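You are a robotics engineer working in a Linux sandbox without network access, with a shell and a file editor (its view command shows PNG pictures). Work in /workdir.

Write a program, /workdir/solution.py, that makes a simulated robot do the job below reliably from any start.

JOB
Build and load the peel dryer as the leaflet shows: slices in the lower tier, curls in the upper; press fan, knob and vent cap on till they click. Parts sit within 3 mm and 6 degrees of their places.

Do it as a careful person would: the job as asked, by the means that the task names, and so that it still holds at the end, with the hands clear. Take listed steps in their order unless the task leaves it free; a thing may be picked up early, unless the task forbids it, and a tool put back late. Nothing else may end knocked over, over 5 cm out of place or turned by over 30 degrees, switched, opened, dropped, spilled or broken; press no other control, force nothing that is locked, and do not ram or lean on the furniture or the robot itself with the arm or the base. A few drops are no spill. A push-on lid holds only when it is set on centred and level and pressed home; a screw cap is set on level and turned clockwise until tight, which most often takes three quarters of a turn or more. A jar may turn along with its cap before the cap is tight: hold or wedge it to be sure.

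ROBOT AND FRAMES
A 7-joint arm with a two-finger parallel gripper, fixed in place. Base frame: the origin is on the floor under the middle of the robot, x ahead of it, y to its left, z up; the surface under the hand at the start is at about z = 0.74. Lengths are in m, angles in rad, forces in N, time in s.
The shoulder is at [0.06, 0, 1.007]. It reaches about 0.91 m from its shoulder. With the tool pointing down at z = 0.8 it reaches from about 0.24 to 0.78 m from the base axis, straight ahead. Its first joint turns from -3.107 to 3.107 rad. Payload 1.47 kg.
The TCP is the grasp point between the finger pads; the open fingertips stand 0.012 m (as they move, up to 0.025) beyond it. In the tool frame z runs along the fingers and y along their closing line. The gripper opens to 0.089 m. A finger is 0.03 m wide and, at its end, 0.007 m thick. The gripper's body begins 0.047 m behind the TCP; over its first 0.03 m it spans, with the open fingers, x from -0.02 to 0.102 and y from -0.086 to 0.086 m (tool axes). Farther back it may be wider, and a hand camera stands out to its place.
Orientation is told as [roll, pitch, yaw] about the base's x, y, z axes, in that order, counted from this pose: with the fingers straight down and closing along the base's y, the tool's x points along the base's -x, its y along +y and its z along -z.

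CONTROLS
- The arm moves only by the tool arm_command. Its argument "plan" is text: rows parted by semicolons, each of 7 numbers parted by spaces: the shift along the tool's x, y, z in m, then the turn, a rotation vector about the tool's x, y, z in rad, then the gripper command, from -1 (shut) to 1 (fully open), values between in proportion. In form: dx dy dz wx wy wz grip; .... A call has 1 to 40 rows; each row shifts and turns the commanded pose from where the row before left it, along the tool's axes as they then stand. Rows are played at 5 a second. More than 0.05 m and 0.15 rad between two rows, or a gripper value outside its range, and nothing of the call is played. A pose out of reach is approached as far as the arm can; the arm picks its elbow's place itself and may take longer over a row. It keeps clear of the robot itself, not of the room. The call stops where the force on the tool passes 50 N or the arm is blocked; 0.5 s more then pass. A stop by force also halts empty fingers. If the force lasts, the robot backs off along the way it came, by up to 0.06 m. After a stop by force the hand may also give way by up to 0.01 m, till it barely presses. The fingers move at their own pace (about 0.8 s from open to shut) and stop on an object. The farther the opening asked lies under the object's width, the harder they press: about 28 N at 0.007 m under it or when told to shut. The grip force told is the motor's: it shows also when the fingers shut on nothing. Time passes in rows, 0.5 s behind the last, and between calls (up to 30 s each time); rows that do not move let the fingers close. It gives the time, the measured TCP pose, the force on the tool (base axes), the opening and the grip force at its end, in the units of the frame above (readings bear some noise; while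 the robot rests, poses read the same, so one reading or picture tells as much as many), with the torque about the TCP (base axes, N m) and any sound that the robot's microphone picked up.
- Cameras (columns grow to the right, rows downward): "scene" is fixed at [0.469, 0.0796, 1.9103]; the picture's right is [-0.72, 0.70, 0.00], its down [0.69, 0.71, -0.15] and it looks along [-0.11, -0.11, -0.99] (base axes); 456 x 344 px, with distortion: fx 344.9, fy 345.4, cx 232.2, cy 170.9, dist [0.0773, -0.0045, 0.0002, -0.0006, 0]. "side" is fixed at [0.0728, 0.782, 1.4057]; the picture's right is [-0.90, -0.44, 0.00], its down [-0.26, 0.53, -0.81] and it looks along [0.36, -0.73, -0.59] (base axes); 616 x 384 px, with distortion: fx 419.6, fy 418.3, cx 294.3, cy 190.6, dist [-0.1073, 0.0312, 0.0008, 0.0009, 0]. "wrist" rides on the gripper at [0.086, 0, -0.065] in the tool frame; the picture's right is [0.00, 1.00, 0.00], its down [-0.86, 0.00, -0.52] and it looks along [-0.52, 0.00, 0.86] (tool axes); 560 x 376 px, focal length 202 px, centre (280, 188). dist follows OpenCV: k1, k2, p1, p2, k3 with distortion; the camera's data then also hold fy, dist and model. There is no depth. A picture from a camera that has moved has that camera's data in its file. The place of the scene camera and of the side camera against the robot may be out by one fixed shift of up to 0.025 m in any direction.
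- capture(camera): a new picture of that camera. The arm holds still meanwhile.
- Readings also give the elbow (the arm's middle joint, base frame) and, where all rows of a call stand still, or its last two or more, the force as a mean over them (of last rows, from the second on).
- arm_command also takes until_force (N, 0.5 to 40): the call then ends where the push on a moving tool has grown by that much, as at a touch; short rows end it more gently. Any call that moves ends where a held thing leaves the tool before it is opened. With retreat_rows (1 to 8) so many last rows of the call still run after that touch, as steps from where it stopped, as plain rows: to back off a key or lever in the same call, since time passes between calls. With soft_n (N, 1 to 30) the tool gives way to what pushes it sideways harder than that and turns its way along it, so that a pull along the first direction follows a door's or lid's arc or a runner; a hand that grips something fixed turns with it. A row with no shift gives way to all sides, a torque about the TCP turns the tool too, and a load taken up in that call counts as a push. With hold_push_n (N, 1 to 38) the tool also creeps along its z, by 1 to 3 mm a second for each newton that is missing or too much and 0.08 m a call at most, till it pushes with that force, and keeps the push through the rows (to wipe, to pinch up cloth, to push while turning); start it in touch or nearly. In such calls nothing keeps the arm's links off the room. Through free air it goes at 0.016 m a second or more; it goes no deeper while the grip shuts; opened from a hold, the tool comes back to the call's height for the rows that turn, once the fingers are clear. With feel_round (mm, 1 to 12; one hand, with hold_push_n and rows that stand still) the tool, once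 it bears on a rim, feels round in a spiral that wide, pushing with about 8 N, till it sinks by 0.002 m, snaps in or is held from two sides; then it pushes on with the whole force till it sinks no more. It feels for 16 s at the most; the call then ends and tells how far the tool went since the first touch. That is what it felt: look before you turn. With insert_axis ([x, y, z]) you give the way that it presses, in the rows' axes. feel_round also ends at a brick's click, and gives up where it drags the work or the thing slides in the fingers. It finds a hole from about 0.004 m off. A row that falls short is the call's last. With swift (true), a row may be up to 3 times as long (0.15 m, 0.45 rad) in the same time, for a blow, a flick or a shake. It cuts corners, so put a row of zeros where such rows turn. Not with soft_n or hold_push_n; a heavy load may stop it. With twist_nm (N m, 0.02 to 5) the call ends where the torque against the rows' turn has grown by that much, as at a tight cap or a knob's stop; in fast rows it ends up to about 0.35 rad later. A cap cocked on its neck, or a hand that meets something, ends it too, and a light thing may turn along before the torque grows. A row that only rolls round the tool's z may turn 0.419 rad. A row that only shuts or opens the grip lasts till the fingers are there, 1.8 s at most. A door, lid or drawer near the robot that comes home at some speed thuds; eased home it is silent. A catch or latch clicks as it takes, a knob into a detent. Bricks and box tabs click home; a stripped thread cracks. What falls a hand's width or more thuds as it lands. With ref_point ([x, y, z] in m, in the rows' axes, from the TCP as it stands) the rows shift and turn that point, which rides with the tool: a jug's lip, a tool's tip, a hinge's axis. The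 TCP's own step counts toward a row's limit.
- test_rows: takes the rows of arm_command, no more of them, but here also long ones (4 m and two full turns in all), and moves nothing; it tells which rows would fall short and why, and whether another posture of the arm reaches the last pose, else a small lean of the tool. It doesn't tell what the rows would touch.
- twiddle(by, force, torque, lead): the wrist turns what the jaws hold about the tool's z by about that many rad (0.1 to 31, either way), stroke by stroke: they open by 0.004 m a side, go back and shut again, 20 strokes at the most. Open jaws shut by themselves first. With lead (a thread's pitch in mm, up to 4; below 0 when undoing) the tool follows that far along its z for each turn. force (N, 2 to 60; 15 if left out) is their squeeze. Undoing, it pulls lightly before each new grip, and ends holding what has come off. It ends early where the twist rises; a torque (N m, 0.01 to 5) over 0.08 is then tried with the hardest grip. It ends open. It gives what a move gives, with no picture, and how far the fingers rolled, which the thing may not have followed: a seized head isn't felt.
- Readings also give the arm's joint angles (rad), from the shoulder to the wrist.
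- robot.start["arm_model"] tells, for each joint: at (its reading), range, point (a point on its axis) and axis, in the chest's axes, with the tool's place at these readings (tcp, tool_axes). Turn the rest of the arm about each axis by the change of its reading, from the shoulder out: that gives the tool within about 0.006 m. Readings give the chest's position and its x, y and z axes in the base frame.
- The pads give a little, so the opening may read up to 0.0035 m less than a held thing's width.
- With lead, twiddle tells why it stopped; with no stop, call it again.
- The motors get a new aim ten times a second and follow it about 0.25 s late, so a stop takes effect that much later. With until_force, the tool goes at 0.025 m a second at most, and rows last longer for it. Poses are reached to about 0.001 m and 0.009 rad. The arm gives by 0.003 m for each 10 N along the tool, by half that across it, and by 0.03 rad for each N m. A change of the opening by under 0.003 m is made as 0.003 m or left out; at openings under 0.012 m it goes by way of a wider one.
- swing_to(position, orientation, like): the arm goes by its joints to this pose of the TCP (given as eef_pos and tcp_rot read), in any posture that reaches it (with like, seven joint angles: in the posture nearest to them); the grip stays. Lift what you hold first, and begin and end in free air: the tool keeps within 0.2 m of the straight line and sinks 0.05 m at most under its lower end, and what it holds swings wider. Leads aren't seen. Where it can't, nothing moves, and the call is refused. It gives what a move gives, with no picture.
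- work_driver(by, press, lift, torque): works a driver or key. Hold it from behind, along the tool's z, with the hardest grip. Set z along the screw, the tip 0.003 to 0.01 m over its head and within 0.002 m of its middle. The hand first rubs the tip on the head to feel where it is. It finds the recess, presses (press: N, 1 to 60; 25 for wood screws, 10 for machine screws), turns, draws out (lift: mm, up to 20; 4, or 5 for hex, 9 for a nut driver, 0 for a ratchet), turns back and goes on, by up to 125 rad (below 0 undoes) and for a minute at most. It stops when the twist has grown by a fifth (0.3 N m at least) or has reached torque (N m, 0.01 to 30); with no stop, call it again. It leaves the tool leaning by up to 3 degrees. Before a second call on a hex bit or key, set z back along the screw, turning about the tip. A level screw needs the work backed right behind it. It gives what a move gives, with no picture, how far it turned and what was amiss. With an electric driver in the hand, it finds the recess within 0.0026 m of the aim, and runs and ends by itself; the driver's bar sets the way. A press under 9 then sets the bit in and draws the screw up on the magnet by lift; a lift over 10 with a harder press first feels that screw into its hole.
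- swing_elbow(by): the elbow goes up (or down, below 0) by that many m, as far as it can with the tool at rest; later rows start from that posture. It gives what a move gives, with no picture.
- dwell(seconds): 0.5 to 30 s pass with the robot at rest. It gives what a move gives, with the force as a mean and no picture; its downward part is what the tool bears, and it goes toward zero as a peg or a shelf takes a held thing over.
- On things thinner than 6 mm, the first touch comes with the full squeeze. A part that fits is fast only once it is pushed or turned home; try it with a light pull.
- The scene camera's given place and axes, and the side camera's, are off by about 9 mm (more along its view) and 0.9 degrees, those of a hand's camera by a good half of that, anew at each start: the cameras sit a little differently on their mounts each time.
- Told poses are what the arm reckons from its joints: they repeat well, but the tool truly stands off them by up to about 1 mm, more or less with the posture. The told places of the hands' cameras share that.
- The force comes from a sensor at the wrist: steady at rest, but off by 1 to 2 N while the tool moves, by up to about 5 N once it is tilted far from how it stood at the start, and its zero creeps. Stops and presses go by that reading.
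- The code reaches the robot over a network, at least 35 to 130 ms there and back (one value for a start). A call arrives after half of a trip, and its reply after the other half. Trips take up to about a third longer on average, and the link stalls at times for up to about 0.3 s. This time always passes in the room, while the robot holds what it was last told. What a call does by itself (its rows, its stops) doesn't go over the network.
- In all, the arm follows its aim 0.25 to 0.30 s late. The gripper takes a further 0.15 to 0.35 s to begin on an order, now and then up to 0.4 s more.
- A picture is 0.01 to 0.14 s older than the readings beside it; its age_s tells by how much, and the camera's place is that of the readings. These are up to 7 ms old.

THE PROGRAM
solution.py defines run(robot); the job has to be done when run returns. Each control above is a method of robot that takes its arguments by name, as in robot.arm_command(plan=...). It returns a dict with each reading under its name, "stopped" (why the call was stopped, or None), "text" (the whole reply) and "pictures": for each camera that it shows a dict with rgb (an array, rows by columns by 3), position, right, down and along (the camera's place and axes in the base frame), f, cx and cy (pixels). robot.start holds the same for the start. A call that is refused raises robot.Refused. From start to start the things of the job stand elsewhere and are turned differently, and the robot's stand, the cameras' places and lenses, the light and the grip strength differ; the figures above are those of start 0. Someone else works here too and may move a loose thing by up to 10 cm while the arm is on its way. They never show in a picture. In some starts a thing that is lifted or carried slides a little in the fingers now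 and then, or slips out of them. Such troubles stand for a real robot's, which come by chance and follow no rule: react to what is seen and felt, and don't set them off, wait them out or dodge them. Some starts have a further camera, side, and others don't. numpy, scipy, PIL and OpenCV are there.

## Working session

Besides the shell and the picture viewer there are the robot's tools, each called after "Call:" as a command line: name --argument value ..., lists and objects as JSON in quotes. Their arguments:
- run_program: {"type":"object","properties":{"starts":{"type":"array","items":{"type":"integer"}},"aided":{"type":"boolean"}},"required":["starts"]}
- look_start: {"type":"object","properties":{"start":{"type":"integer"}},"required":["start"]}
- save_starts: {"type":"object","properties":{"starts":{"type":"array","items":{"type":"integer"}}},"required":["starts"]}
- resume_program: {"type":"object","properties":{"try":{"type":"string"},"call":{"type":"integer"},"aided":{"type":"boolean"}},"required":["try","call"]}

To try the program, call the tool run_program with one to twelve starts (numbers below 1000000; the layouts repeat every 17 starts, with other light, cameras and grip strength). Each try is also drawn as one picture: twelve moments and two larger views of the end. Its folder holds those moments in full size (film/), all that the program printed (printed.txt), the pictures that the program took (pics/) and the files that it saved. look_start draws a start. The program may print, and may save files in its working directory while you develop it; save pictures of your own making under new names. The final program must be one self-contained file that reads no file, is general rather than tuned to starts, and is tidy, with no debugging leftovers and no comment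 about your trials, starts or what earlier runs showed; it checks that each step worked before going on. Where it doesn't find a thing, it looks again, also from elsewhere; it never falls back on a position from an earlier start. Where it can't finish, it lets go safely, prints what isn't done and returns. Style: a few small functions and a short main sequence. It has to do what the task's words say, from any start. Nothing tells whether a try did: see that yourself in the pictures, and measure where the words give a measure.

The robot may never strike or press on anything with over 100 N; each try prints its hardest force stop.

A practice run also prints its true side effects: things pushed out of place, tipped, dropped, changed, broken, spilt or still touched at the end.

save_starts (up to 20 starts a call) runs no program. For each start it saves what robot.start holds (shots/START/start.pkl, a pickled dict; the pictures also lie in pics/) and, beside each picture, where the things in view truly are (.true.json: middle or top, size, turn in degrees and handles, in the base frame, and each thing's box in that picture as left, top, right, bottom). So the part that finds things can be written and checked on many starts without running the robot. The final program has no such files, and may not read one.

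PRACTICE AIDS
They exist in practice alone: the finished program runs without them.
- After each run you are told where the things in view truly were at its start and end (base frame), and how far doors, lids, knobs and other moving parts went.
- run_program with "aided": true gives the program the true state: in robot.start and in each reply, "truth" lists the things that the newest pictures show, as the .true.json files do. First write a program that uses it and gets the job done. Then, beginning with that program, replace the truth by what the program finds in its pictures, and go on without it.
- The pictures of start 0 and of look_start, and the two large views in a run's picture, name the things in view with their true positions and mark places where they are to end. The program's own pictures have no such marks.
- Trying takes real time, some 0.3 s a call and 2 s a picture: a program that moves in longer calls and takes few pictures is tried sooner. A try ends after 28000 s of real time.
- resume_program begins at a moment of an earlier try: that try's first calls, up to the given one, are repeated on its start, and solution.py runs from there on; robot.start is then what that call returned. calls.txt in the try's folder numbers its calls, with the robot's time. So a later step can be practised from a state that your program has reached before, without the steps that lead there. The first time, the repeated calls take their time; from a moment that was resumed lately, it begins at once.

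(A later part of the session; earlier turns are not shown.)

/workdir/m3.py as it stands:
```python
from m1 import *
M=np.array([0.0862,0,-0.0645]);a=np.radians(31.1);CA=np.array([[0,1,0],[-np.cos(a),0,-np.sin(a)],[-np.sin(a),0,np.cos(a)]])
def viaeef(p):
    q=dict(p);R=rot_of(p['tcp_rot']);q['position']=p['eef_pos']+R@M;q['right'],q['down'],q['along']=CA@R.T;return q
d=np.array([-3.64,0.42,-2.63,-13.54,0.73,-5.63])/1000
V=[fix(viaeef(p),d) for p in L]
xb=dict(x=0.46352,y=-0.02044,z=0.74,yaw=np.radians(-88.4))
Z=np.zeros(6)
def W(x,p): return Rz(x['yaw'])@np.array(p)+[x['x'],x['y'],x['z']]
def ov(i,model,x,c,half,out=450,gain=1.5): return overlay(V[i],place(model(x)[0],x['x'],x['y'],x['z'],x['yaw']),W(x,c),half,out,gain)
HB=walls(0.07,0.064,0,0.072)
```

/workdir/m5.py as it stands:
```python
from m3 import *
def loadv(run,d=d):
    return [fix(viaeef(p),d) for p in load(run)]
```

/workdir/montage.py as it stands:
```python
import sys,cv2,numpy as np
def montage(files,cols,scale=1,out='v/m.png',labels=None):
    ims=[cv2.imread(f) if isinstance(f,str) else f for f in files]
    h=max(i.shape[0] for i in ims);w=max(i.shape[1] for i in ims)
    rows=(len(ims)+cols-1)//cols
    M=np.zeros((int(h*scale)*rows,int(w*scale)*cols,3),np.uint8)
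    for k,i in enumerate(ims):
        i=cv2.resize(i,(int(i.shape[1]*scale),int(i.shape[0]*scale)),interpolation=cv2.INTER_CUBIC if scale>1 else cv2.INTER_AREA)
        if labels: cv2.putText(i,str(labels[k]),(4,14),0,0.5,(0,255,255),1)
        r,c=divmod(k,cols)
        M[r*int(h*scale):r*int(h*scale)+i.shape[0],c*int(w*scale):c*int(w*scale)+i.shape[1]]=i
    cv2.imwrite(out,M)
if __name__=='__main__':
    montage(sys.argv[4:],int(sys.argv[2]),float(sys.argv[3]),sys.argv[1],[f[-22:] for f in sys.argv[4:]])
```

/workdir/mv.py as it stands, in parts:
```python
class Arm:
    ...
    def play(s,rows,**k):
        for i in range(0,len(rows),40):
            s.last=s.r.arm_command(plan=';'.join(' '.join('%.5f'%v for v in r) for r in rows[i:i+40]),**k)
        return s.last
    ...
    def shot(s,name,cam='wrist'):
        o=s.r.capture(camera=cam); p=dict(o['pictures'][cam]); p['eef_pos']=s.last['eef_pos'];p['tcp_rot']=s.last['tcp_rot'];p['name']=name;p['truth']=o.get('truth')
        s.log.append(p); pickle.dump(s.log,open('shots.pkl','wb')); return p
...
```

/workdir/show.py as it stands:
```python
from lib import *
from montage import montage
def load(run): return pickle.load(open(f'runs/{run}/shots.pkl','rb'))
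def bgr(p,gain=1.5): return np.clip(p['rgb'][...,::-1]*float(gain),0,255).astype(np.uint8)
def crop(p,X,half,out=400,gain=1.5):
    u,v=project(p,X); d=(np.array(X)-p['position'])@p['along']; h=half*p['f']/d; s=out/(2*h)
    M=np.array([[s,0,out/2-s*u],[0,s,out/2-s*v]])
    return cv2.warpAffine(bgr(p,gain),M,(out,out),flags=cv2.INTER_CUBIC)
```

View /workdir/start0/pics/000_scene.png

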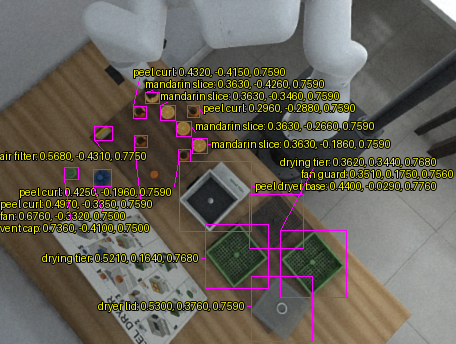

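```bash
cd /workdir && ls runs/005_start0 && head -c 5000 runs/005_start0/printed.txt; ls shots/3 shots/3/pics; cat shots/3/pics/*scene*.true.json | head -c 2500
```

```text
calls.txt
film
film.png
pics
printed.txt
shots.pkl
solution.py
filter
  grip [0.5682, -0.4305, 0.8168] [0.0, 0.0, 0.0] 0.008 28.1 ['mean force: [0.1, 0.19, -0.03]'] ['mean force', "joints allow a turn about the tool's z of"]
  down [0.466, -0.0986, 0.8443] [0.5, 0.2, 0.7] 0.008 28.2 ['stopped in row 15: the force on the tool changed by as much as was asked; the commanded pose now lies on the r'] ["joints allow a turn about the tool's z of", 'stopped in row 15']
  open [0.466, -0.0986, 0.8443] [-0.1, 0.1, 0.3] 0.0141 0.1 ['mean force: [0.06, 0.09, 0.16]'] ['mean force', "joints allow a turn about the tool's z of"]
knob
  grip [0.54, -0.215, 0.7768] [-0.3, -0.1, -0.2] 0.0275 27.8 ['mean force: [-0.12, 0.05, -0.18]'] ['mean force', "joints allow a turn about the tool's z of"]
  down [0.3677, -0.061, 0.7964] [-0.2, 0.2, 0.2] 0.0275 27.7 ['stopped in row 29: the force on the tool changed by as much as was asked; the commanded pose now lies on the r'] ["joints allow a turn about the tool's z of", 'stopped in row 29']
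  down [0.3679, -0.061, 0.7964] [0.0, 0.1, 0.2] 0.0275 27.8 ['stopped in row 3: the force on the tool changed by as much as was asked; the commanded pose now lies on the ro'] ["joints allow a turn about the tool's z of", 'stopped in row 3']
  down [0.3679, -0.0611, 0.7964] [-0.2, 0.0, 0.4] 0.0275 27.9 ['stopped in row 9: the force on the tool changed by as much as was asked; the commanded pose now lies on the ro'] ["joints allow a turn about the tool's z of", 'stopped in row 9']
  down [0.368, -0.0611, 0.7963] [-0.1, 0.2, 0.5] 0.0275 28.2 ['stopped in row 9: the force on the tool changed by as much as was asked; the commanded pose now lies on the ro'] ["joints allow a turn about the tool's z of", 'stopped in row 9']
  down [0.368, -0.0611, 0.7963] [-0.2, 0.0, 0.5] 0.0275 28.0 ['stopped in row 9: the force on the tool changed by as much as was asked; the commanded pose now lies on the ro'] ["joints allow a turn about the tool's z of", 'stopped in row 9']
  open [0.368, -0.0611, 0.7963] [0.1, 0.1, -0.1] 0.0397 0.0 ['mean force: [-0.08, 0.07, 0.05]'] ['mean force', "joints allow a turn about the tool's z of"]
fan
  grip [0.6755, -0.3313, 0.7762] [-0.1, 0.1, 0.1] 0.0179 28.2 ['mean force: [-0.11, 0.1, 0.08]'] ['mean force', "joints allow a turn about the tool's z of"]
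  down [0.4632, -0.0206, 0.8011] [-0.3, 0.1, 0.2] 0.0179 27.9 ['stopped in row 32: the force on the tool changed by as much as was asked; the commanded pose now lies on the r'] ["joints allow a turn about the tool's z of", 'stopped in row 32']
  down [0.4635, -0.0207, 0.8011] [-0.3, 0.2, 0.3] 0.0179 28.6 ['stopped in row 5: the force on the tool changed by as much as was asked; the commanded pose now lies on the ro'] ["joints allow a turn about the tool's z of", 'stopped in row 5']
  down [0.4635, -0.0207, 0.8011] [-0.2, 0.4, 0.6] 0.0179 27.8 ['stopped in row 9: the force on the tool changed by as much as was asked; the commanded pose now lies on the ro'] ["joints allow a turn about the tool's z of", 'stopped in row 9']
  down [0.4635, -0.0207, 0.8011] [-0.3, 0.4, 0.9] 0.0179 27.8 ['stopped in row 9: the force on the tool changed by as much as was asked; the commanded pose now lies on the ro'] ["joints allow a turn about the tool's z of", 'stopped in row 9']
  down [0.4635, -0.0207, 0.8011] [-0.5, 0.3, 0.6] 0.0179 28.2 ['stopped in row 9: the force on the tool changed by as much as was asked; the commanded pose now lies on the ro'] ["joints allow a turn about the tool's z of", 'stopped in row 9']
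  open [0.4635, -0.0207, 0.801] [-0.3, 0.2, -0.3] 0.0294 0.0 ['mean force: [-0.22, 0.18, -0.07]'] ['mean force', "joints allow a turn about the tool's z of"]
guard
  grip [0.3511, 0.1743, 0.778] [-0.1, 0.1, 0.0] 0.0179 27.9 ['mean force: [-0.18, 0.0, -0.04]'] ['mean force', "joints allow a turn about the tool's z of"]
  down [0.4642, -0.0207, 0.8182] [-0.5, 0.2, 0.2] 0.0179 28.3 ['stopped in row 32: the force on the tool changed by as much as was asked; the commanded pose now lies on the r'] ["joints allow a turn about the tool's z of", 'stopped in row 32']
  open [0.4643, -0.0208, 0.8182] [-0.5, 0.1, -0.2] 0.0294 0.0 ['mean force: [-0.35, 0.08, -0.13]'] ['mean force', "joints allow a turn about the tool's z of"]
tier
  grip [0.5204, 0.1635, 0.7898] [-0.3, 0.0, 0.1] 0.016 27.7 ['mean force: [-0.32, 0.05, 0.08]'] ['mean force', "joints allow a turn about the tool's z of"]
  down [0.4645, -0.0204, 0.8508] [-0.3, 0.0, 0.3] 0.016 28.0 ['stopped in row 19: the force on the tool changed by as much as was asked; the commanded pose now lies on the r'] ["joints allow a turn about the tool's z of", 'stopped in row 19']
  open [0.4645, -0.0204, 0.8508] [-0.2, -0.1, 0.1] 0.0301 0.1 ['mean force: [-0.35, 0.03, 0.09]'] ['mean force', "joints allow a turn about the tool's z of"]
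slice
  grip [0.3531, -0.1858, 0.7789] [-0.3, -0.1, -0.1] 0.0483 3.0 ['mean force: [-0.48, -0.04, 0.16]'] ['mean force', "joints allow a turn about the tool's z of"]
  down [0.4887, -0.0439, 0.8503] [-0.5, -0.2, 0.8] 0.0483 2.9 ['stopped in row 30: tshots/3:
pics
start.pkl

shots/3/pics:
000_scene.json
000_scene.png
000_scene.true.json
000_side.json
000_side.png
000_side.true.json
000_wrist.json
000_wrist.png
000_wrist.true.json
{"time_s": 0.0, "things": [{"name": "peel dryer base", "centre": [0.422, 0.018, 0.776], "size": [0.156, 0.188, 0.072], "yaw": -89.0, "tilt": 0, "foot_top_z": [0.74, 0.812], "box": [191, 170, 245, 236]}, {"name": "air filter", "centre": [0.568, -0.381, 0.775], "size": [0.008, 0.05, 0.054], "yaw": -90.0, "tilt": 0, "foot_top_z": [0.748, 0.802], "box": [88, 182, 102, 197]}, {"name": "fan guard", "centre": [0.367, 0.196, 0.756], "size": [0.126, 0.126, 0.016], "yaw": -91.0, "tilt": 0, "foot_top_z": [0.748, 0.764], "box": [249, 195, 296, 233]}, {"name": "drying tier", "centre": [0.325, 0.395, 0.768], "size": [0.14, 0.14, 0.04], "yaw": -91.0, "tilt": 0, "foot_top_z": [0.748, 0.788], "box": [303, 194, 361, 251]}, {"name": "mandarin slice", "centre": [0.363, -0.136, 0.759], "size": [0.05, 0.05, 0.008], "yaw": -90.0, "tilt": 0, "foot_top_z": [0.755, 0.763], "box": [181, 160, 195, 174]}, {"name": "mandarin slice", "centre": [0.363, -0.216, 0.759], "size": [0.05, 0.05, 0.008], "yaw": -90.0, "tilt": 0, "foot_top_z": [0.755, 0.763], "box": [160, 150, 174, 165]}, {"name": "mandarin slice", "centre": [0.363, -0.296, 0.759], "size": [0.05, 0.05, 0.008], "yaw": -90.0, "tilt": 0, "foot_top_z": [0.755, 0.763], "box": [140, 141, 155, 155]}, {"name": "mandarin slice", "centre": [0.363, -0.376, 0.759], "size": [0.05, 0.05, 0.008], "yaw": -90.0, "tilt": 0, "foot_top_z":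 [0.755, 0.763], "box": [120, 131, 134, 145]}, {"name": "drying tier", "centre": [0.537, 0.193, 0.768], "size": [0.14, 0.14, 0.04], "yaw": -91.0, "tilt": 0, "foot_top_z": [0.748, 0.788], "box": [224, 226, 280, 284]}, {"name": "peel curl", "centre": [0.296, -0.249, 0.759], "size": [0.039, 0.04, 0.021], "yaw": -32.0, "tilt": 0, "foot_top_z": [0.748, 0.769], "box": [162, 131, 174, 142]}, {"name": "peel curl", "centre": [0.469, -0.216, 0.759], "size": [0.039, 0.04, 0.021], "yaw": -20.0, "tilt": 0, "foot_top_z": [0.748, 0.769], "box": [148, 178, 160, 190]}, {"name": "peel curl", "centre": [0.481, -0.281, 0.759], "size": [0.039, 0.04, 0.021], "yaw": -97.0, "tilt": 0, "foot_top_z": [0.748, 0.769], "box": [130, 174, 142, 185]}, {"name": "peel curl", "centre": [0.482, -0.39, 0.759], "size": [0.039, 0.04, 0.021], "yaw": 74.0, "tilt": 0, "foot_top_z": [0.748, 0.769], "box": [101, 161, 113, 173]}, {"name": "dryer lid", "centre": [0.612, 0.373, 0.759], "size": [0.14, 0.14, 0.022], "yaw": 84.0, "tilt": 0, "foot_top_z": [0.748, 0.77], "box": [263, 269, 320, 329]}, {"name": "fan", "centre": [0.704, -0.287, 0.75], "size": [0.058, 0
```

```bash
cd /workdir && python -c "
from montage import montage
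import glob
f=[glob.glob(f'shots/{i}/pics/*scene.png')[0] for i in range(17)]
montage(f[:9],3,1.3,'v/a.png',list(range(9)));montage(f[9:],3,1.3,'v/b.png',list(range(9,17)))
"
```

```text
(no output)
```

View /workdir/v/a.png

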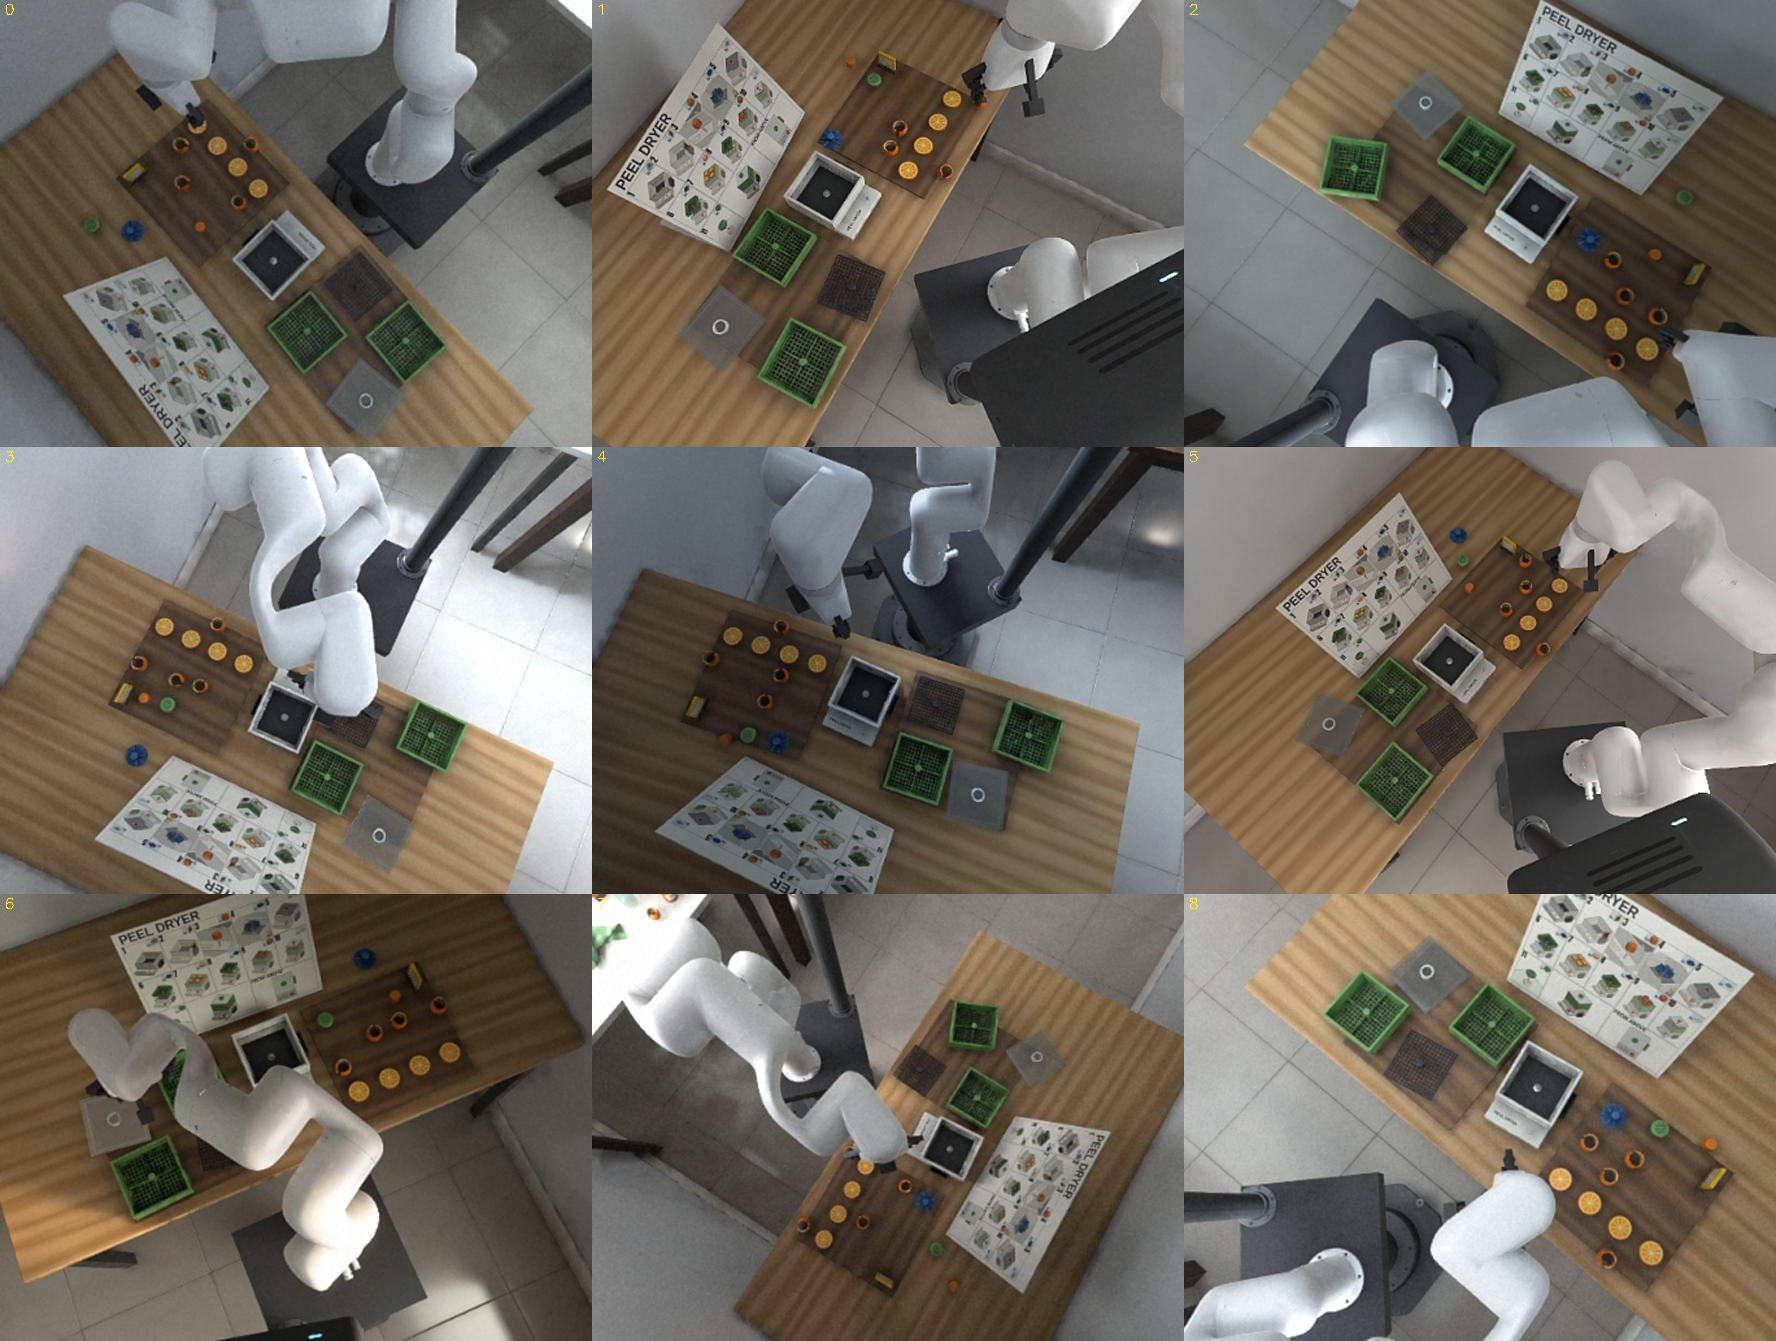

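View /workdir/v/b.png

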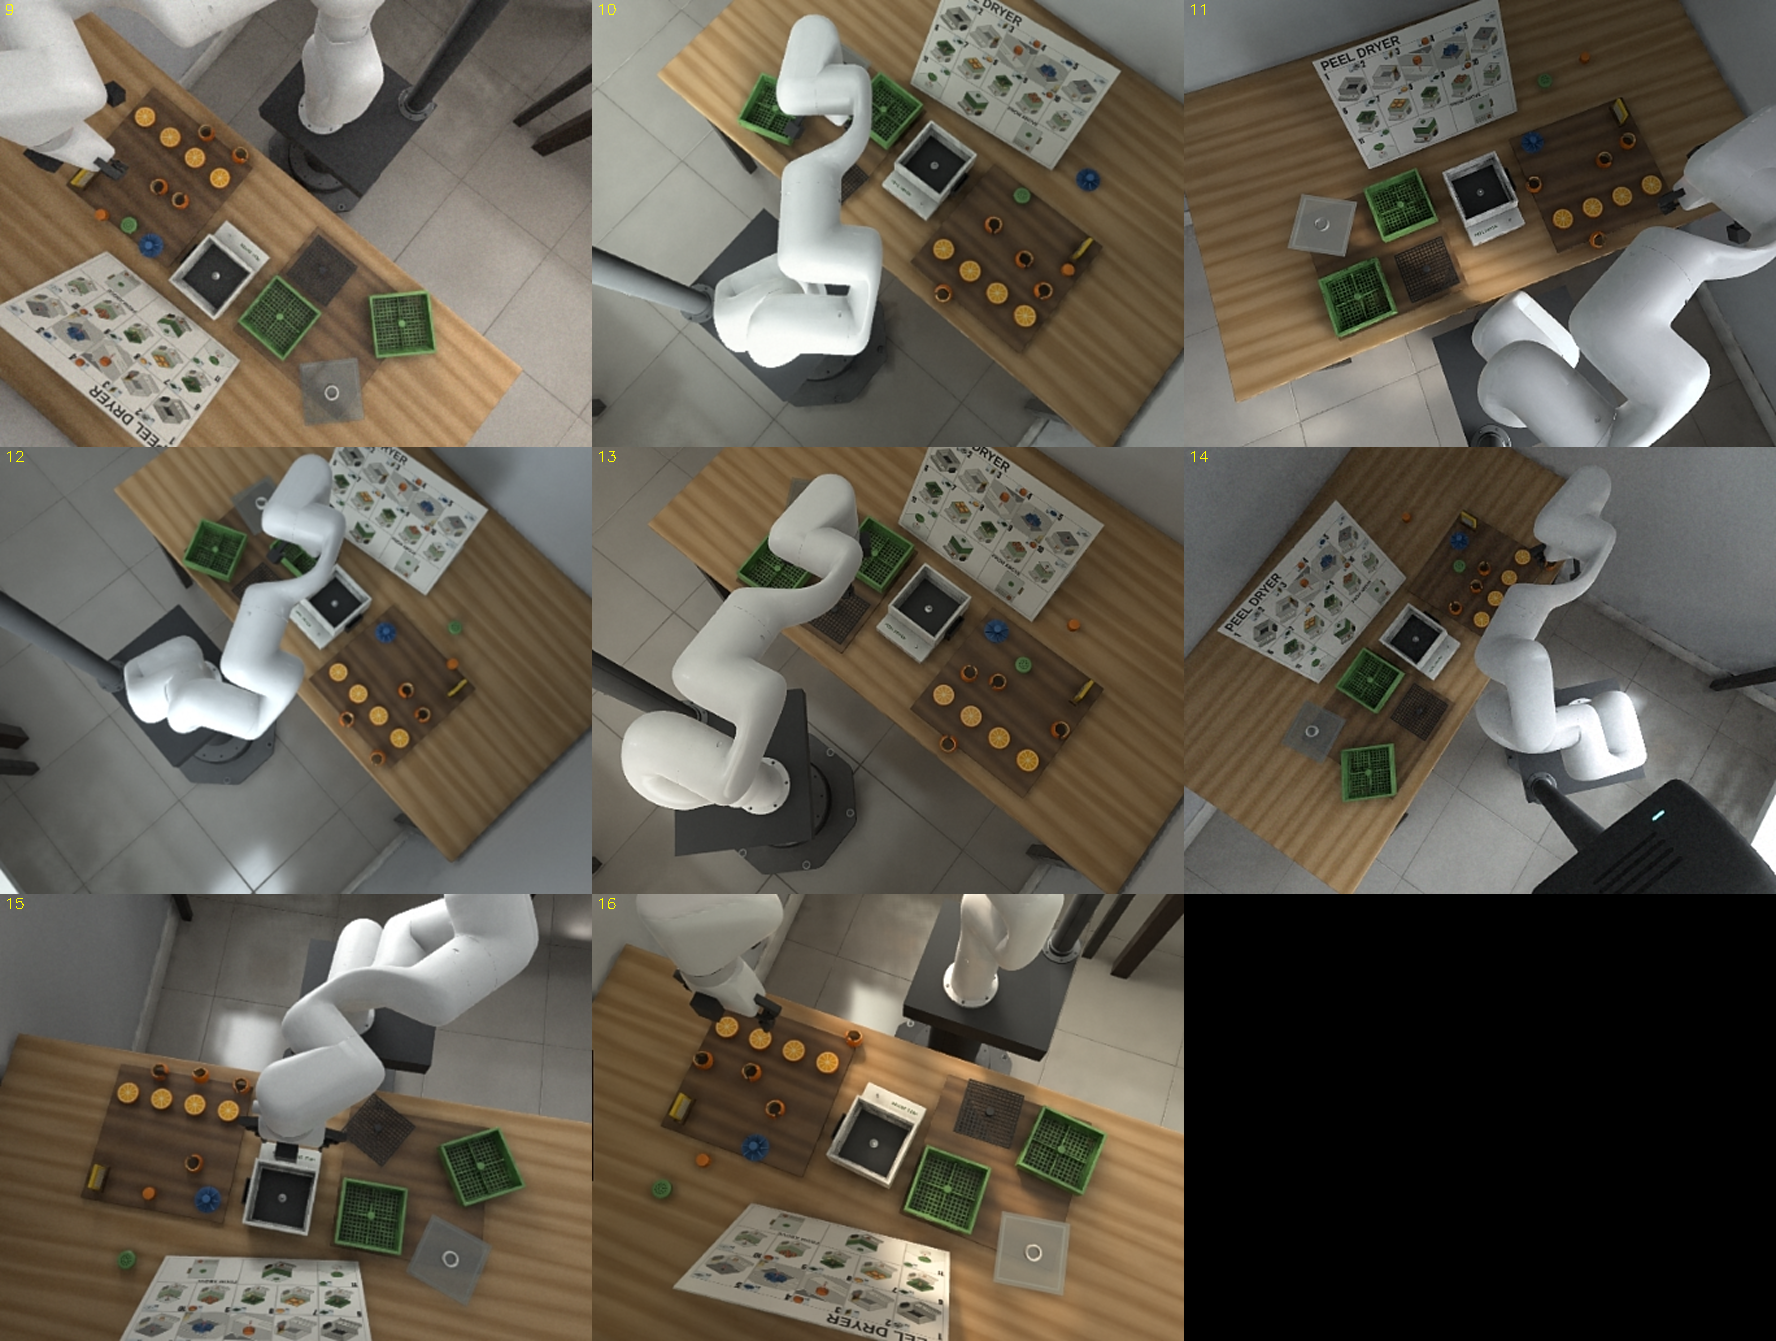

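```bash
cd /workdir && cut -c1-130 runs/005_start0/calls.txt | sed -n '1,110p'
```

```text
1 4.3 s swing_to
2 4.4 s capture
3 5.7 s swing_to
4 8.1 s arm_command
5 8.3 s capture
6 9.8 s arm_command
7 11.4 s arm_command
8 11.6 s capture
9 13.3 s arm_command
10 13.4 s capture
11 15.0 s arm_command
12 17.3 s swing_to
13 17.4 s capture
14 18.9 s arm_command
15 19.1 s capture
16 19.9 s arm_command
17 23.6 s arm_command
18 25.1 s arm_command
19 26.6 s arm_command
20 26.7 s capture
21 28.0 s arm_command
22 29.3 s swing_to
23 29.4 s capture
24 30.6 s swing_to
25 32.0 s arm_command
26 32.2 s capture
27 33.7 s arm_command
28 35.1 s arm_command
29 35.3 s capture
30 36.9 s arm_command
31 37.1 s capture
32 38.8 s arm_command
33 40.6 s swing_to
34 40.7 s capture
35 42.4 s arm_command
36 42.6 s capture
37 43.5 s arm_command
38 49.8 s arm_command
39 51.0 s arm_command
40 53.5 s arm_command
41 55.9 s arm_command
42 58.3 s arm_command
43 59.8 s arm_command
44 61.1 s arm_command
45 61.2 s capture
46 62.9 s arm_command
47 65.9 s swing_to
48 66.1 s capture
49 68.3 s swing_to
50 69.8 s arm_command
51 70.0 s capture
52 71.5 s arm_command
53 73.0 s arm_command
54 73.1 s capture
55 74.8 s arm_command
56 74.9 s capture
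57 76.6 s arm_command
58 79.5 s swing_to
59 79.7 s capture
60 81.3 s arm_command
61 81.5 s capture
62 82.5 s arm_command
63 89.8 s arm_command
64 91.5 s arm_command
65 94.0 s arm_command
66 96.4 s arm_command
67 98.8 s arm_command
68 100.3 s arm_command
69 101.7 s arm_command
70 101.8 s capture
71 103.5 s arm_command
72 105.3 s swing_to
73 105.4 s capture
74 106.6 s swing_to
75 108.1 s arm_command
76 108.2 s capture
77 109.7 s arm_command
78 111.4 s arm_command
79 111.5 s capture
80 113.2 s arm_command
81 113.4 s capture
82 115.1 s arm_command
83 117.5 s swing_to
84 117.7 s capture
85 120.0 s arm_command
86 120.1 s capture
87 121.2 s arm_command
88 128.1 s arm_command
89 129.6 s arm_command
90 130.9 s arm_command
91 131.0 s capture
92 133.3 s arm_command
93 134.8 s swing_to
94 135.0 s capture
95 136.2 s swing_to
96 137.9 s arm_command
97 138.0 s capture
98 139.5 s arm_command
99 141.0 s arm_command
100 141.2 s capture
101 142.8 s arm_command
102 143.0 s capture
103 144.7 s arm_command
104 146.9 s swing_to
105 147.0 s capture
106 149.3 s arm_command
107 149.4 s capture
108 150.3 s arm_command
109 154.7 s arm_command
110 156.4 s arm_command
```

```bash
cd /workdir && cat > exp_head.py <<'E'
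def rep(tag,o):
    extra=[l for l in o['text'].split('\n') if l.split(':')[0] not in ('time','eef_pos','tcp_rot','force','torque','opening','grasp_force','joint angles','elbow','chest position','chest axes') and not l.startswith('joints')]
    print(' ',tag,'t',o['time'],o['eef_pos'],o['tcp_rot'],'F',o['force'],'T',o['torque'],o['opening'],o['grasp_force'],extra,{k:o[k] for k in o if k in ('sound','stopped')})
def tip(w): return 0.012+np.sqrt(0.055**2-(w/2-0.009)**2)-0.042
E
cat > e1.py <<'E'
def run(robot):
    a=Arm(robot);a.g=-1
    rep('start',robot.start)
    o=a.play([np.r_[0,0,0.001,0,0,0,a.g]]*20,until_force=3);rep('touch',o)
    for f in (8,12,16,20,25,30,38):
        o=a.play([np.r_[np.zeros(6),a.g]]*8,hold_push_n=f);rep(f,o)
    print(o['text'],list(o))
    o=a.play([np.r_[0,0,-0.001,0,0,0,a.g]]*14,until_force=5);rep('pull',o)
    o=a.play([np.r_[0,0,-0.001,0,0,0,a.g]]*4,until_force=5);rep('pull',o)
    o=a.play([np.r_[np.zeros(6),0]]*2);rep('open',o)
    a.shot('x')
E
cat lib.py mv.py kin.py exp_head.py e1.py > solution.py
```

```text
(no output)
```

Call:
resume_program --try "005_start0" --call 37

```text
start 0: the program ran to its end; ended at 69 s after 12 calls; force stops 1, the hardest at 51 N; side effects: none; picture: runs/006_start0/film.png
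truly, at the start (base frame, m): peel dryer base middle [0.44, -0.029, 0.776], turned -88.0 degrees; air filter middle [0.568, -0.431, 0.775], turned -90.0 degrees; fan guard middle [0.351, 0.175, 0.756], turned -94.0 degrees; drying tier middle [0.362, 0.344, 0.768], turned -94.0 degrees; mandarin slice middle [0.363, -0.186, 0.759], turned -90.0 degrees; mandarin slice middle [0.363, -0.266, 0.759], turned -90.0 degrees; mandarin slice middle [0.363, -0.346, 0.759], turned -90.0 degrees; mandarin slice middle [0.363, -0.426, 0.759], turned -90.0 degrees; drying tier middle [0.521, 0.164, 0.768], turned -94.0 degrees; peel curl middle [0.425, -0.196, 0.759], turned -1.0 degrees; peel curl middle [0.296, -0.288, 0.759], turned 116.0 degrees; peel curl middle [0.497, -0.335, 0.759], turned -44.0 degrees; peel curl middle [0.432, -0.415, 0.759], turned -52.0 degrees; dryer lid middle [0.53, 0.376, 0.759], turned 8.0 degrees; fan middle [0.676, -0.332, 0.75], turned 19.0 degrees; vent cap middle [0.736, -0.41, 0.75], turned 69.0 degrees
truly, at the end (base frame, m): peel dryer base middle [0.44, -0.029, 0.776], turned -88.0 degrees; air filter middle [0.466, -0.099, 0.802], turned -89.0 degrees; fan guard middle [0.351, 0.175, 0.756], turned -94.0 degrees; drying tier middle [0.362, 0.344, 0.768], turned -94.0 degrees; mandarin slice middle [0.363, -0.186, 0.759], turned -90.0 degrees; mandarin slice middle [0.363, -0.266, 0.759], turned -90.0 degrees; mandarin slice middle [0.363, -0.346, 0.759], turned -90.0 degrees; mandarin slice middle [0.363, -0.426, 0.759], turned -90.0 degrees; drying tier middle [0.521, 0.164, 0.768], turned -94.0 degrees; peel curl middle [0.425, -0.196, 0.759], turned -1.0 degrees; peel curl middle [0.296, -0.288, 0.759], turned 116.0 degrees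; peel curl middle [0.497, -0.335, 0.759], turned -44.0 degrees; peel curl middle [0.432, -0.415, 0.759], turned -52.0 degrees; dryer lid middle [0.53, 0.376, 0.759], turned 8.0 degrees; fan middle [0.676, -0.332, 0.75], turned 19.0 degrees; vent cap middle [0.736, -0.41, 0.75], turned 69.0 degrees
 [-6.66, 1.43, 15.83]'] {'stopped': None}
  20 t 56.2 [0.3682, -0.061, 0.7951] [0.0, -0.002, -3.116] F [-7.7, 1.8, 19.0] T [-0.02, 0.18, 0.0] 0.0275 28.4 ['mean force: [-8.03, 1.82, 19.28]'] {'stopped': None}
  25 t 58.5 [0.3697, -0.0611, 0.7911] [0.0, 0.0, -3.114] F [-8.7, 2.3, 26.1] T [-0.08, 0.33, -0.04] 0.0272 27.5 ['mean force: [-7.31, 2.41, 22.39]'] {'stopped': None}
  30 t 60.8 [0.3698, -0.0613, 0.7911] [0.0, 0.001, -3.115] F [-7.6, 4.0, 29.3] T [0.43, 0.48, 0.05] 0.0272 28.3 ['mean force: [-9.49, 3.79, 29.5]'] {'stopped': None}
  38 t 62.0 [0.3699, -0.0612, 0.7912] [0.0, -0.002, -3.113] F [-0.2, 0.1, 0.1] T [-0.01, -0.03, 0.0] 0.0275 28.3 ['mean force: [-11.43, 2.08, 35.24]', 'stops so far: 1, the hardest at 51 N', 'stopped in row 3: the force on the tool passed its limit at 51 N (the readings are from after the stop); the commanded pose is now the measured one'] {'stopped': 'stopped in row 3: the force on the tool passed its limit at 51 N (the readings are from after the stop); the commanded pose is now the measured one'}
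time: 62.0
eef_pos: [0.3699, -0.0612, 0.7912]
tcp_rot: [0.0, -0.002, -3.113]
force: [-0.2, 0.1, 0.1]
mean force: [-11.43, 2.08, 35.24]
torque: [-0.01, -0.03, 0.0]
opening: 0.0275
grasp_force: 28.3
joint angles: [-0.183, -0.14, -0.012, 2.794, -0.003, 0.489, -0.22]
elbow: [0.071, -0.0029, 1.3038]
joints allow a turn about the tool's z of: [3.316, -2.967]
chest position: [0.0001, -0.0001, 1.0068]
chest axes: [[1.0, 0.0, 0.0], [0.0, 1.0, 0.0], [0.0, 0.0, 1.0]]
stops so far: 1, the hardest at 51 N
stopped in row 3: the force on the tool passed its limit at 51 N (the readings are from after the stop); the commanded pose is now the measured one ['stopped', 'text', 'time', 'eef_pos', 'tcp_rot', 'force', 'mean force', 'torque', 'opening', 'grasp_force', 'joint angles', 'elbow', "joints allow a turn about the tool's z of", 'chest position', 'chest axes', 'stops so far', 'stopped in row 3', 'pictures']
  pull t 65.4 [0.3699, -0.0611, 0.8054] [0.0, -0.002, -3.115] F [0.1, 0.1, -0.4] T [-0.02, 0.01, 0.0] 0.0275 28.4 ['stops so far: 1, the hardest at 51 N'] {'stopped': None}
  pull t 66.9 [0.3703, -0.0611, 0.8091] [0.0, 0.0, -3.113] F [0.0, 0.1, -0.3] T [-0.02, 0.0, 0.0] 0.0275 28.7 ['stops so far: 1, the hardest at 51 N'] {'stopped': None}
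  open t 68.4 [0.3703, -0.0612, 0.8091] [0.0, 0.0, -3.113] F [-0.1, 0.2, -0.3] T [-0.02, -0.01, 0.0] 0.0445 0.0 ['mean force: [-0.2, 0.12, -0.26]', 'stops so far: 1, the hardest at 51 N'] {'stopped': None}
```

```bash
cd /workdir && head -12 runs/006_start0/printed.txt | cut -c1-420; python -c "
from m5 import *
V=loadv('005_start0')
from montage import montage
ims=[]
for i in (11,12,13): 
    ims.append(crop(V[i],W(xb,[0.038,-0.097,0.03]),0.05,500))
p=loadv('006_start0')[0]; ims.append(crop(p,W(xb,[0.038,-0.097,0.03]),0.05,500))
montage(ims,2,1,'v/a.png')
"
```

```text
  start t 43.5 [0.3676, -0.061, 0.8086] [0.0, -0.002, -3.114] F [0.0, 0.3, -0.4] T [-0.05, 0.0, 0.0] 0.0275 28.1 [] {'stopped': None}
  touch t 47.1 [0.3678, -0.061, 0.7963] [0.0, -0.002, -3.114] F [0.0, 0.3, 0.3] T [-0.05, 0.0, 0.01] 0.0275 28.0 ["stopped in row 15: the force on the tool changed by as much as was asked; the commanded pose now lies on the row's line, as far along as the tool got"] {'stopped': "stopped in row 15: the force on the tool changed by as much as was asked; the commanded pose now lies on the row's line, as far along as the
  8 t 49.4 [0.3679, -0.061, 0.7963] [0.0, -0.002, -3.114] F [-3.2, 0.7, 8.1] T [-0.01, 0.07, 0.01] 0.0275 28.1 ['mean force: [-3.41, 0.8, 8.07]'] {'stopped': None}
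  12 t 51.7 [0.3679, -0.061, 0.7962] [0.0, -0.002, -3.114] F [-4.8, 1.0, 11.0] T [0.0, 0.04, 0.0] 0.0275 28.5 ['mean force: [-4.94, 1.07, 11.71]'] {'stopped': None}
  16 t 54.0 [0.3679, -0.061, 0.7962] [0.0, -0.002, -3.114] F [-6.6, 1.5, 16.1] T [0.0, 0.15, 0.01] 0.0275 27.4 ['mean force: [-6.66, 1.43, 15.83]'] {'stopped': None}
  20 t 56.2 [0.3682, -0.061, 0.7951] [0.0, -0.002, -3.116] F [-7.7, 1.8, 19.0] T [-0.02, 0.18, 0.0] 0.0275 28.4 ['mean force: [-8.03, 1.82, 19.28]'] {'stopped': None}
  25 t 58.5 [0.3697, -0.0611, 0.7911] [0.0, 0.0, -3.114] F [-8.7, 2.3, 26.1] T [-0.08, 0.33, -0.04] 0.0272 27.5 ['mean force: [-7.31, 2.41, 22.39]'] {'stopped': None}
  30 t 60.8 [0.3698, -0.0613, 0.7911] [0.0, 0.001, -3.115] F [-7.6, 4.0, 29.3] T [0.43, 0.48, 0.05] 0.0272 28.3 ['mean force: [-9.49, 3.79, 29.5]'] {'stopped': None}
  38 t 62.0 [0.3699, -0.0612, 0.7912] [0.0, -0.002, -3.113] F [-0.2, 0.1, 0.1] T [-0.01, -0.03, 0.0] 0.0275 28.3 ['mean force: [-11.43, 2.08, 35.24]', 'stops so far: 1, the hardest at 51 N', 'stopped in row 3: the force on the tool passed its limit at 51 N (the readings are from after the stop); the commanded pose is now the measured one'] {'stopped': 'stopped in row 3: the force on the tool passed its limit at 51 N 
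time: 62.0
eef_pos: [0.3699, -0.0612, 0.7912]
tcp_rot: [0.0, -0.002, -3.113]
```

View /workdir/v/a.png

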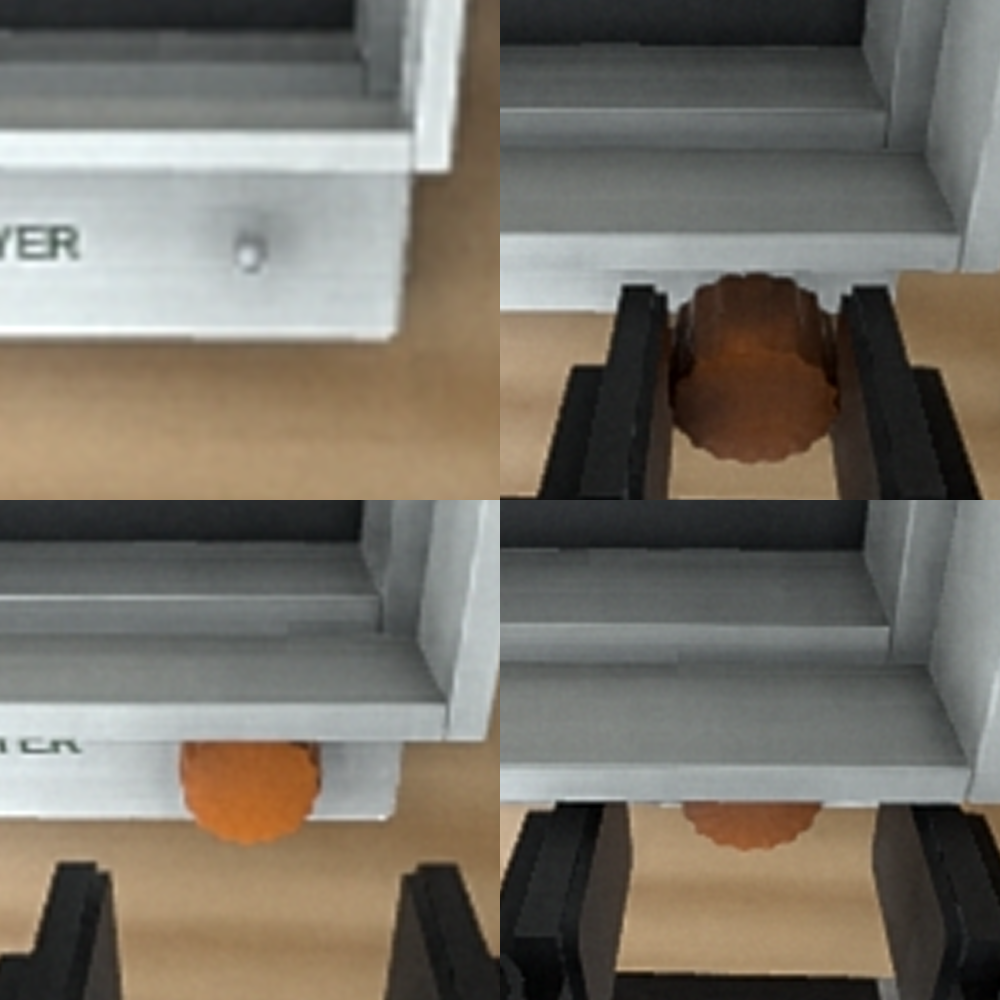

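```bash
cd /workdir && python -c "
from show import *
L=load('002_start0')
for i,p in enumerate(L): print(i,p['name'],p['rgb'].shape,np.round(p['position'],3))
montage([bgr(p,1.2) for p in L],4,0.7,'v/a.png',list(range(len(L))))
"; ls v
```

```text
0 all (376, 560, 3) [ 0.535 -0.012  1.006]
1 leaf0.15_0.85 (376, 560, 3) [ 0.671 -0.169  1.036]
2 leaf0.38_0.85 (376, 560, 3) [ 0.678 -0.073  1.037]
3 leaf0.62_0.85 (376, 560, 3) [0.684 0.024 1.037]
4 leaf0.85_0.85 (376, 560, 3) [0.691 0.12  1.037]
5 leaf0.15_0.6 (376, 560, 3) [ 0.633 -0.167  0.974]
6 leaf0.38_0.6 (376, 560, 3) [ 0.639 -0.071  0.974]
7 leaf0.62_0.6 (376, 560, 3) [0.647 0.028 0.974]
8 leaf0.85_0.6 (376, 560, 3) [0.652 0.123 0.974]
9 leaf0.15_0.35 (376, 560, 3) [ 0.596 -0.161  0.911]
10 leaf0.38_0.35 (376, 560, 3) [ 0.603 -0.065  0.911]
11 leaf0.62_0.35 (376, 560, 3) [0.609 0.034 0.911]
12 leaf0.85_0.35 (376, 560, 3) [0.615 0.126 0.911]
a.png
b.png
c.png
```

View /workdir/v/a.png

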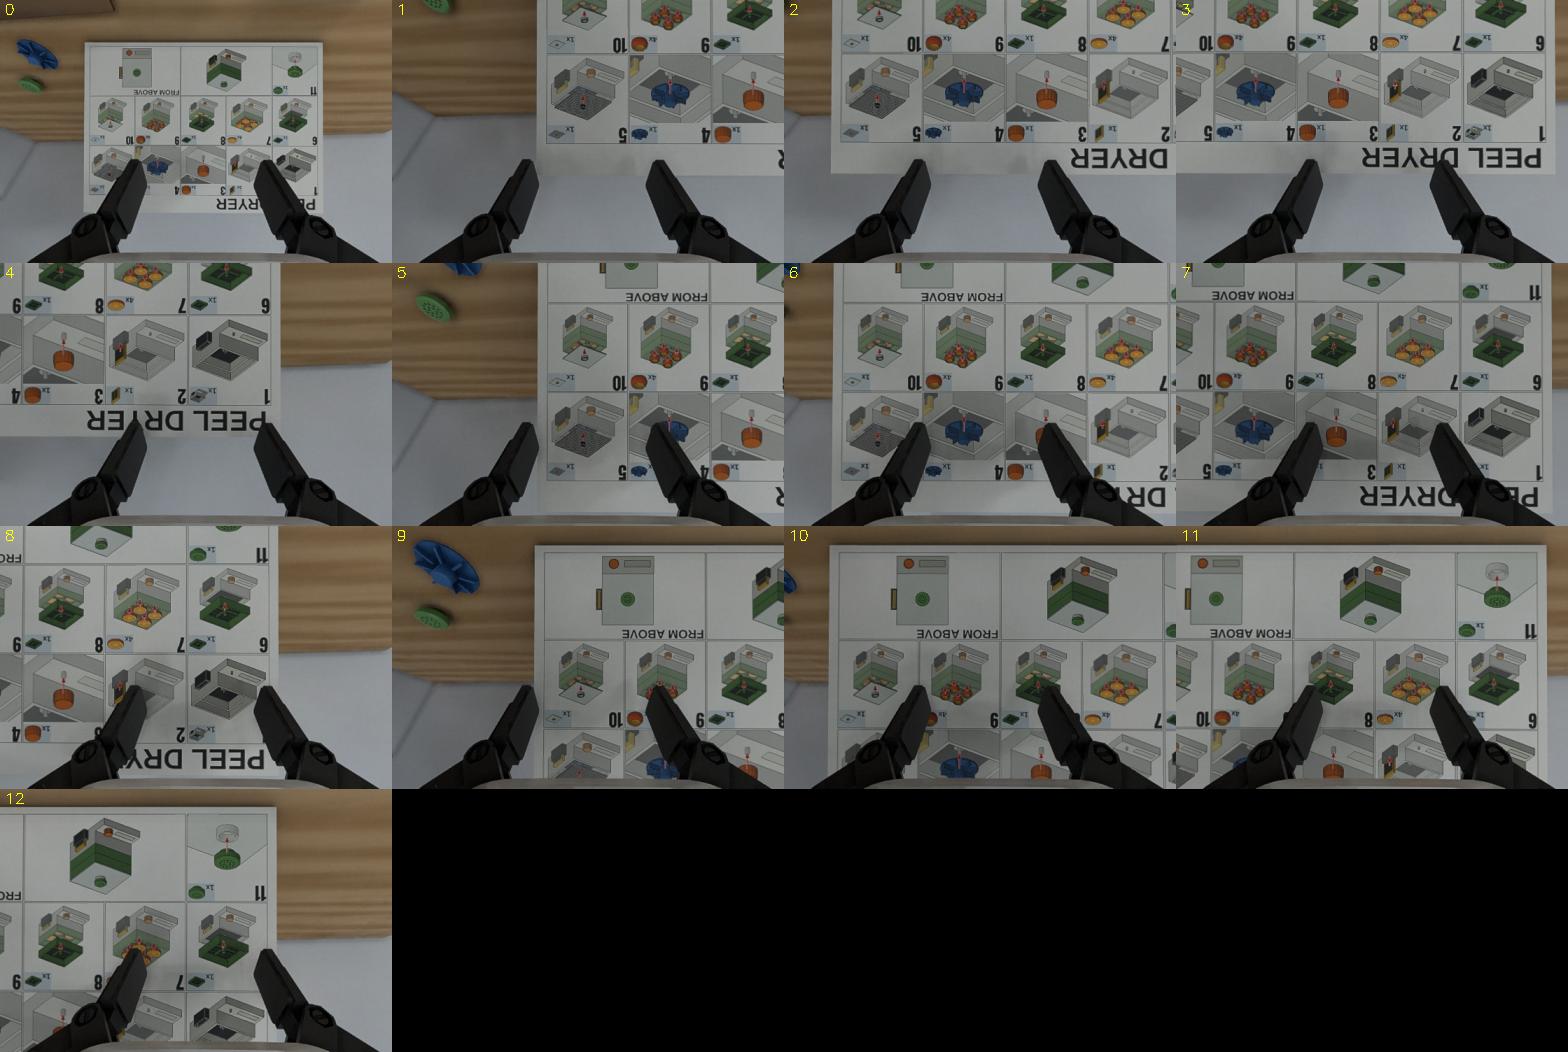

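```bash
cd /workdir && python -c "
from show import *
L=load('002_start0')
def c(i,u,v,h=65):
    im=cv2.rotate(bgr(L[i],1.7),cv2.ROTATE_180); u=559-u;v=375-v
    M=np.array([[1,0,-(u-h)],[0,1,-(v-h)]],float)*250/h
    return cv2.warpAffine(im,M,(500,500),flags=cv2.INTER_LANCZOS4)
montage([c(2,376,135),c(2,258,135),c(3,345,135),c(12,325,90),c(10,195,95),c(10,420,95)],3,1,'v/a.png')
"
```

```text
(no output)
```

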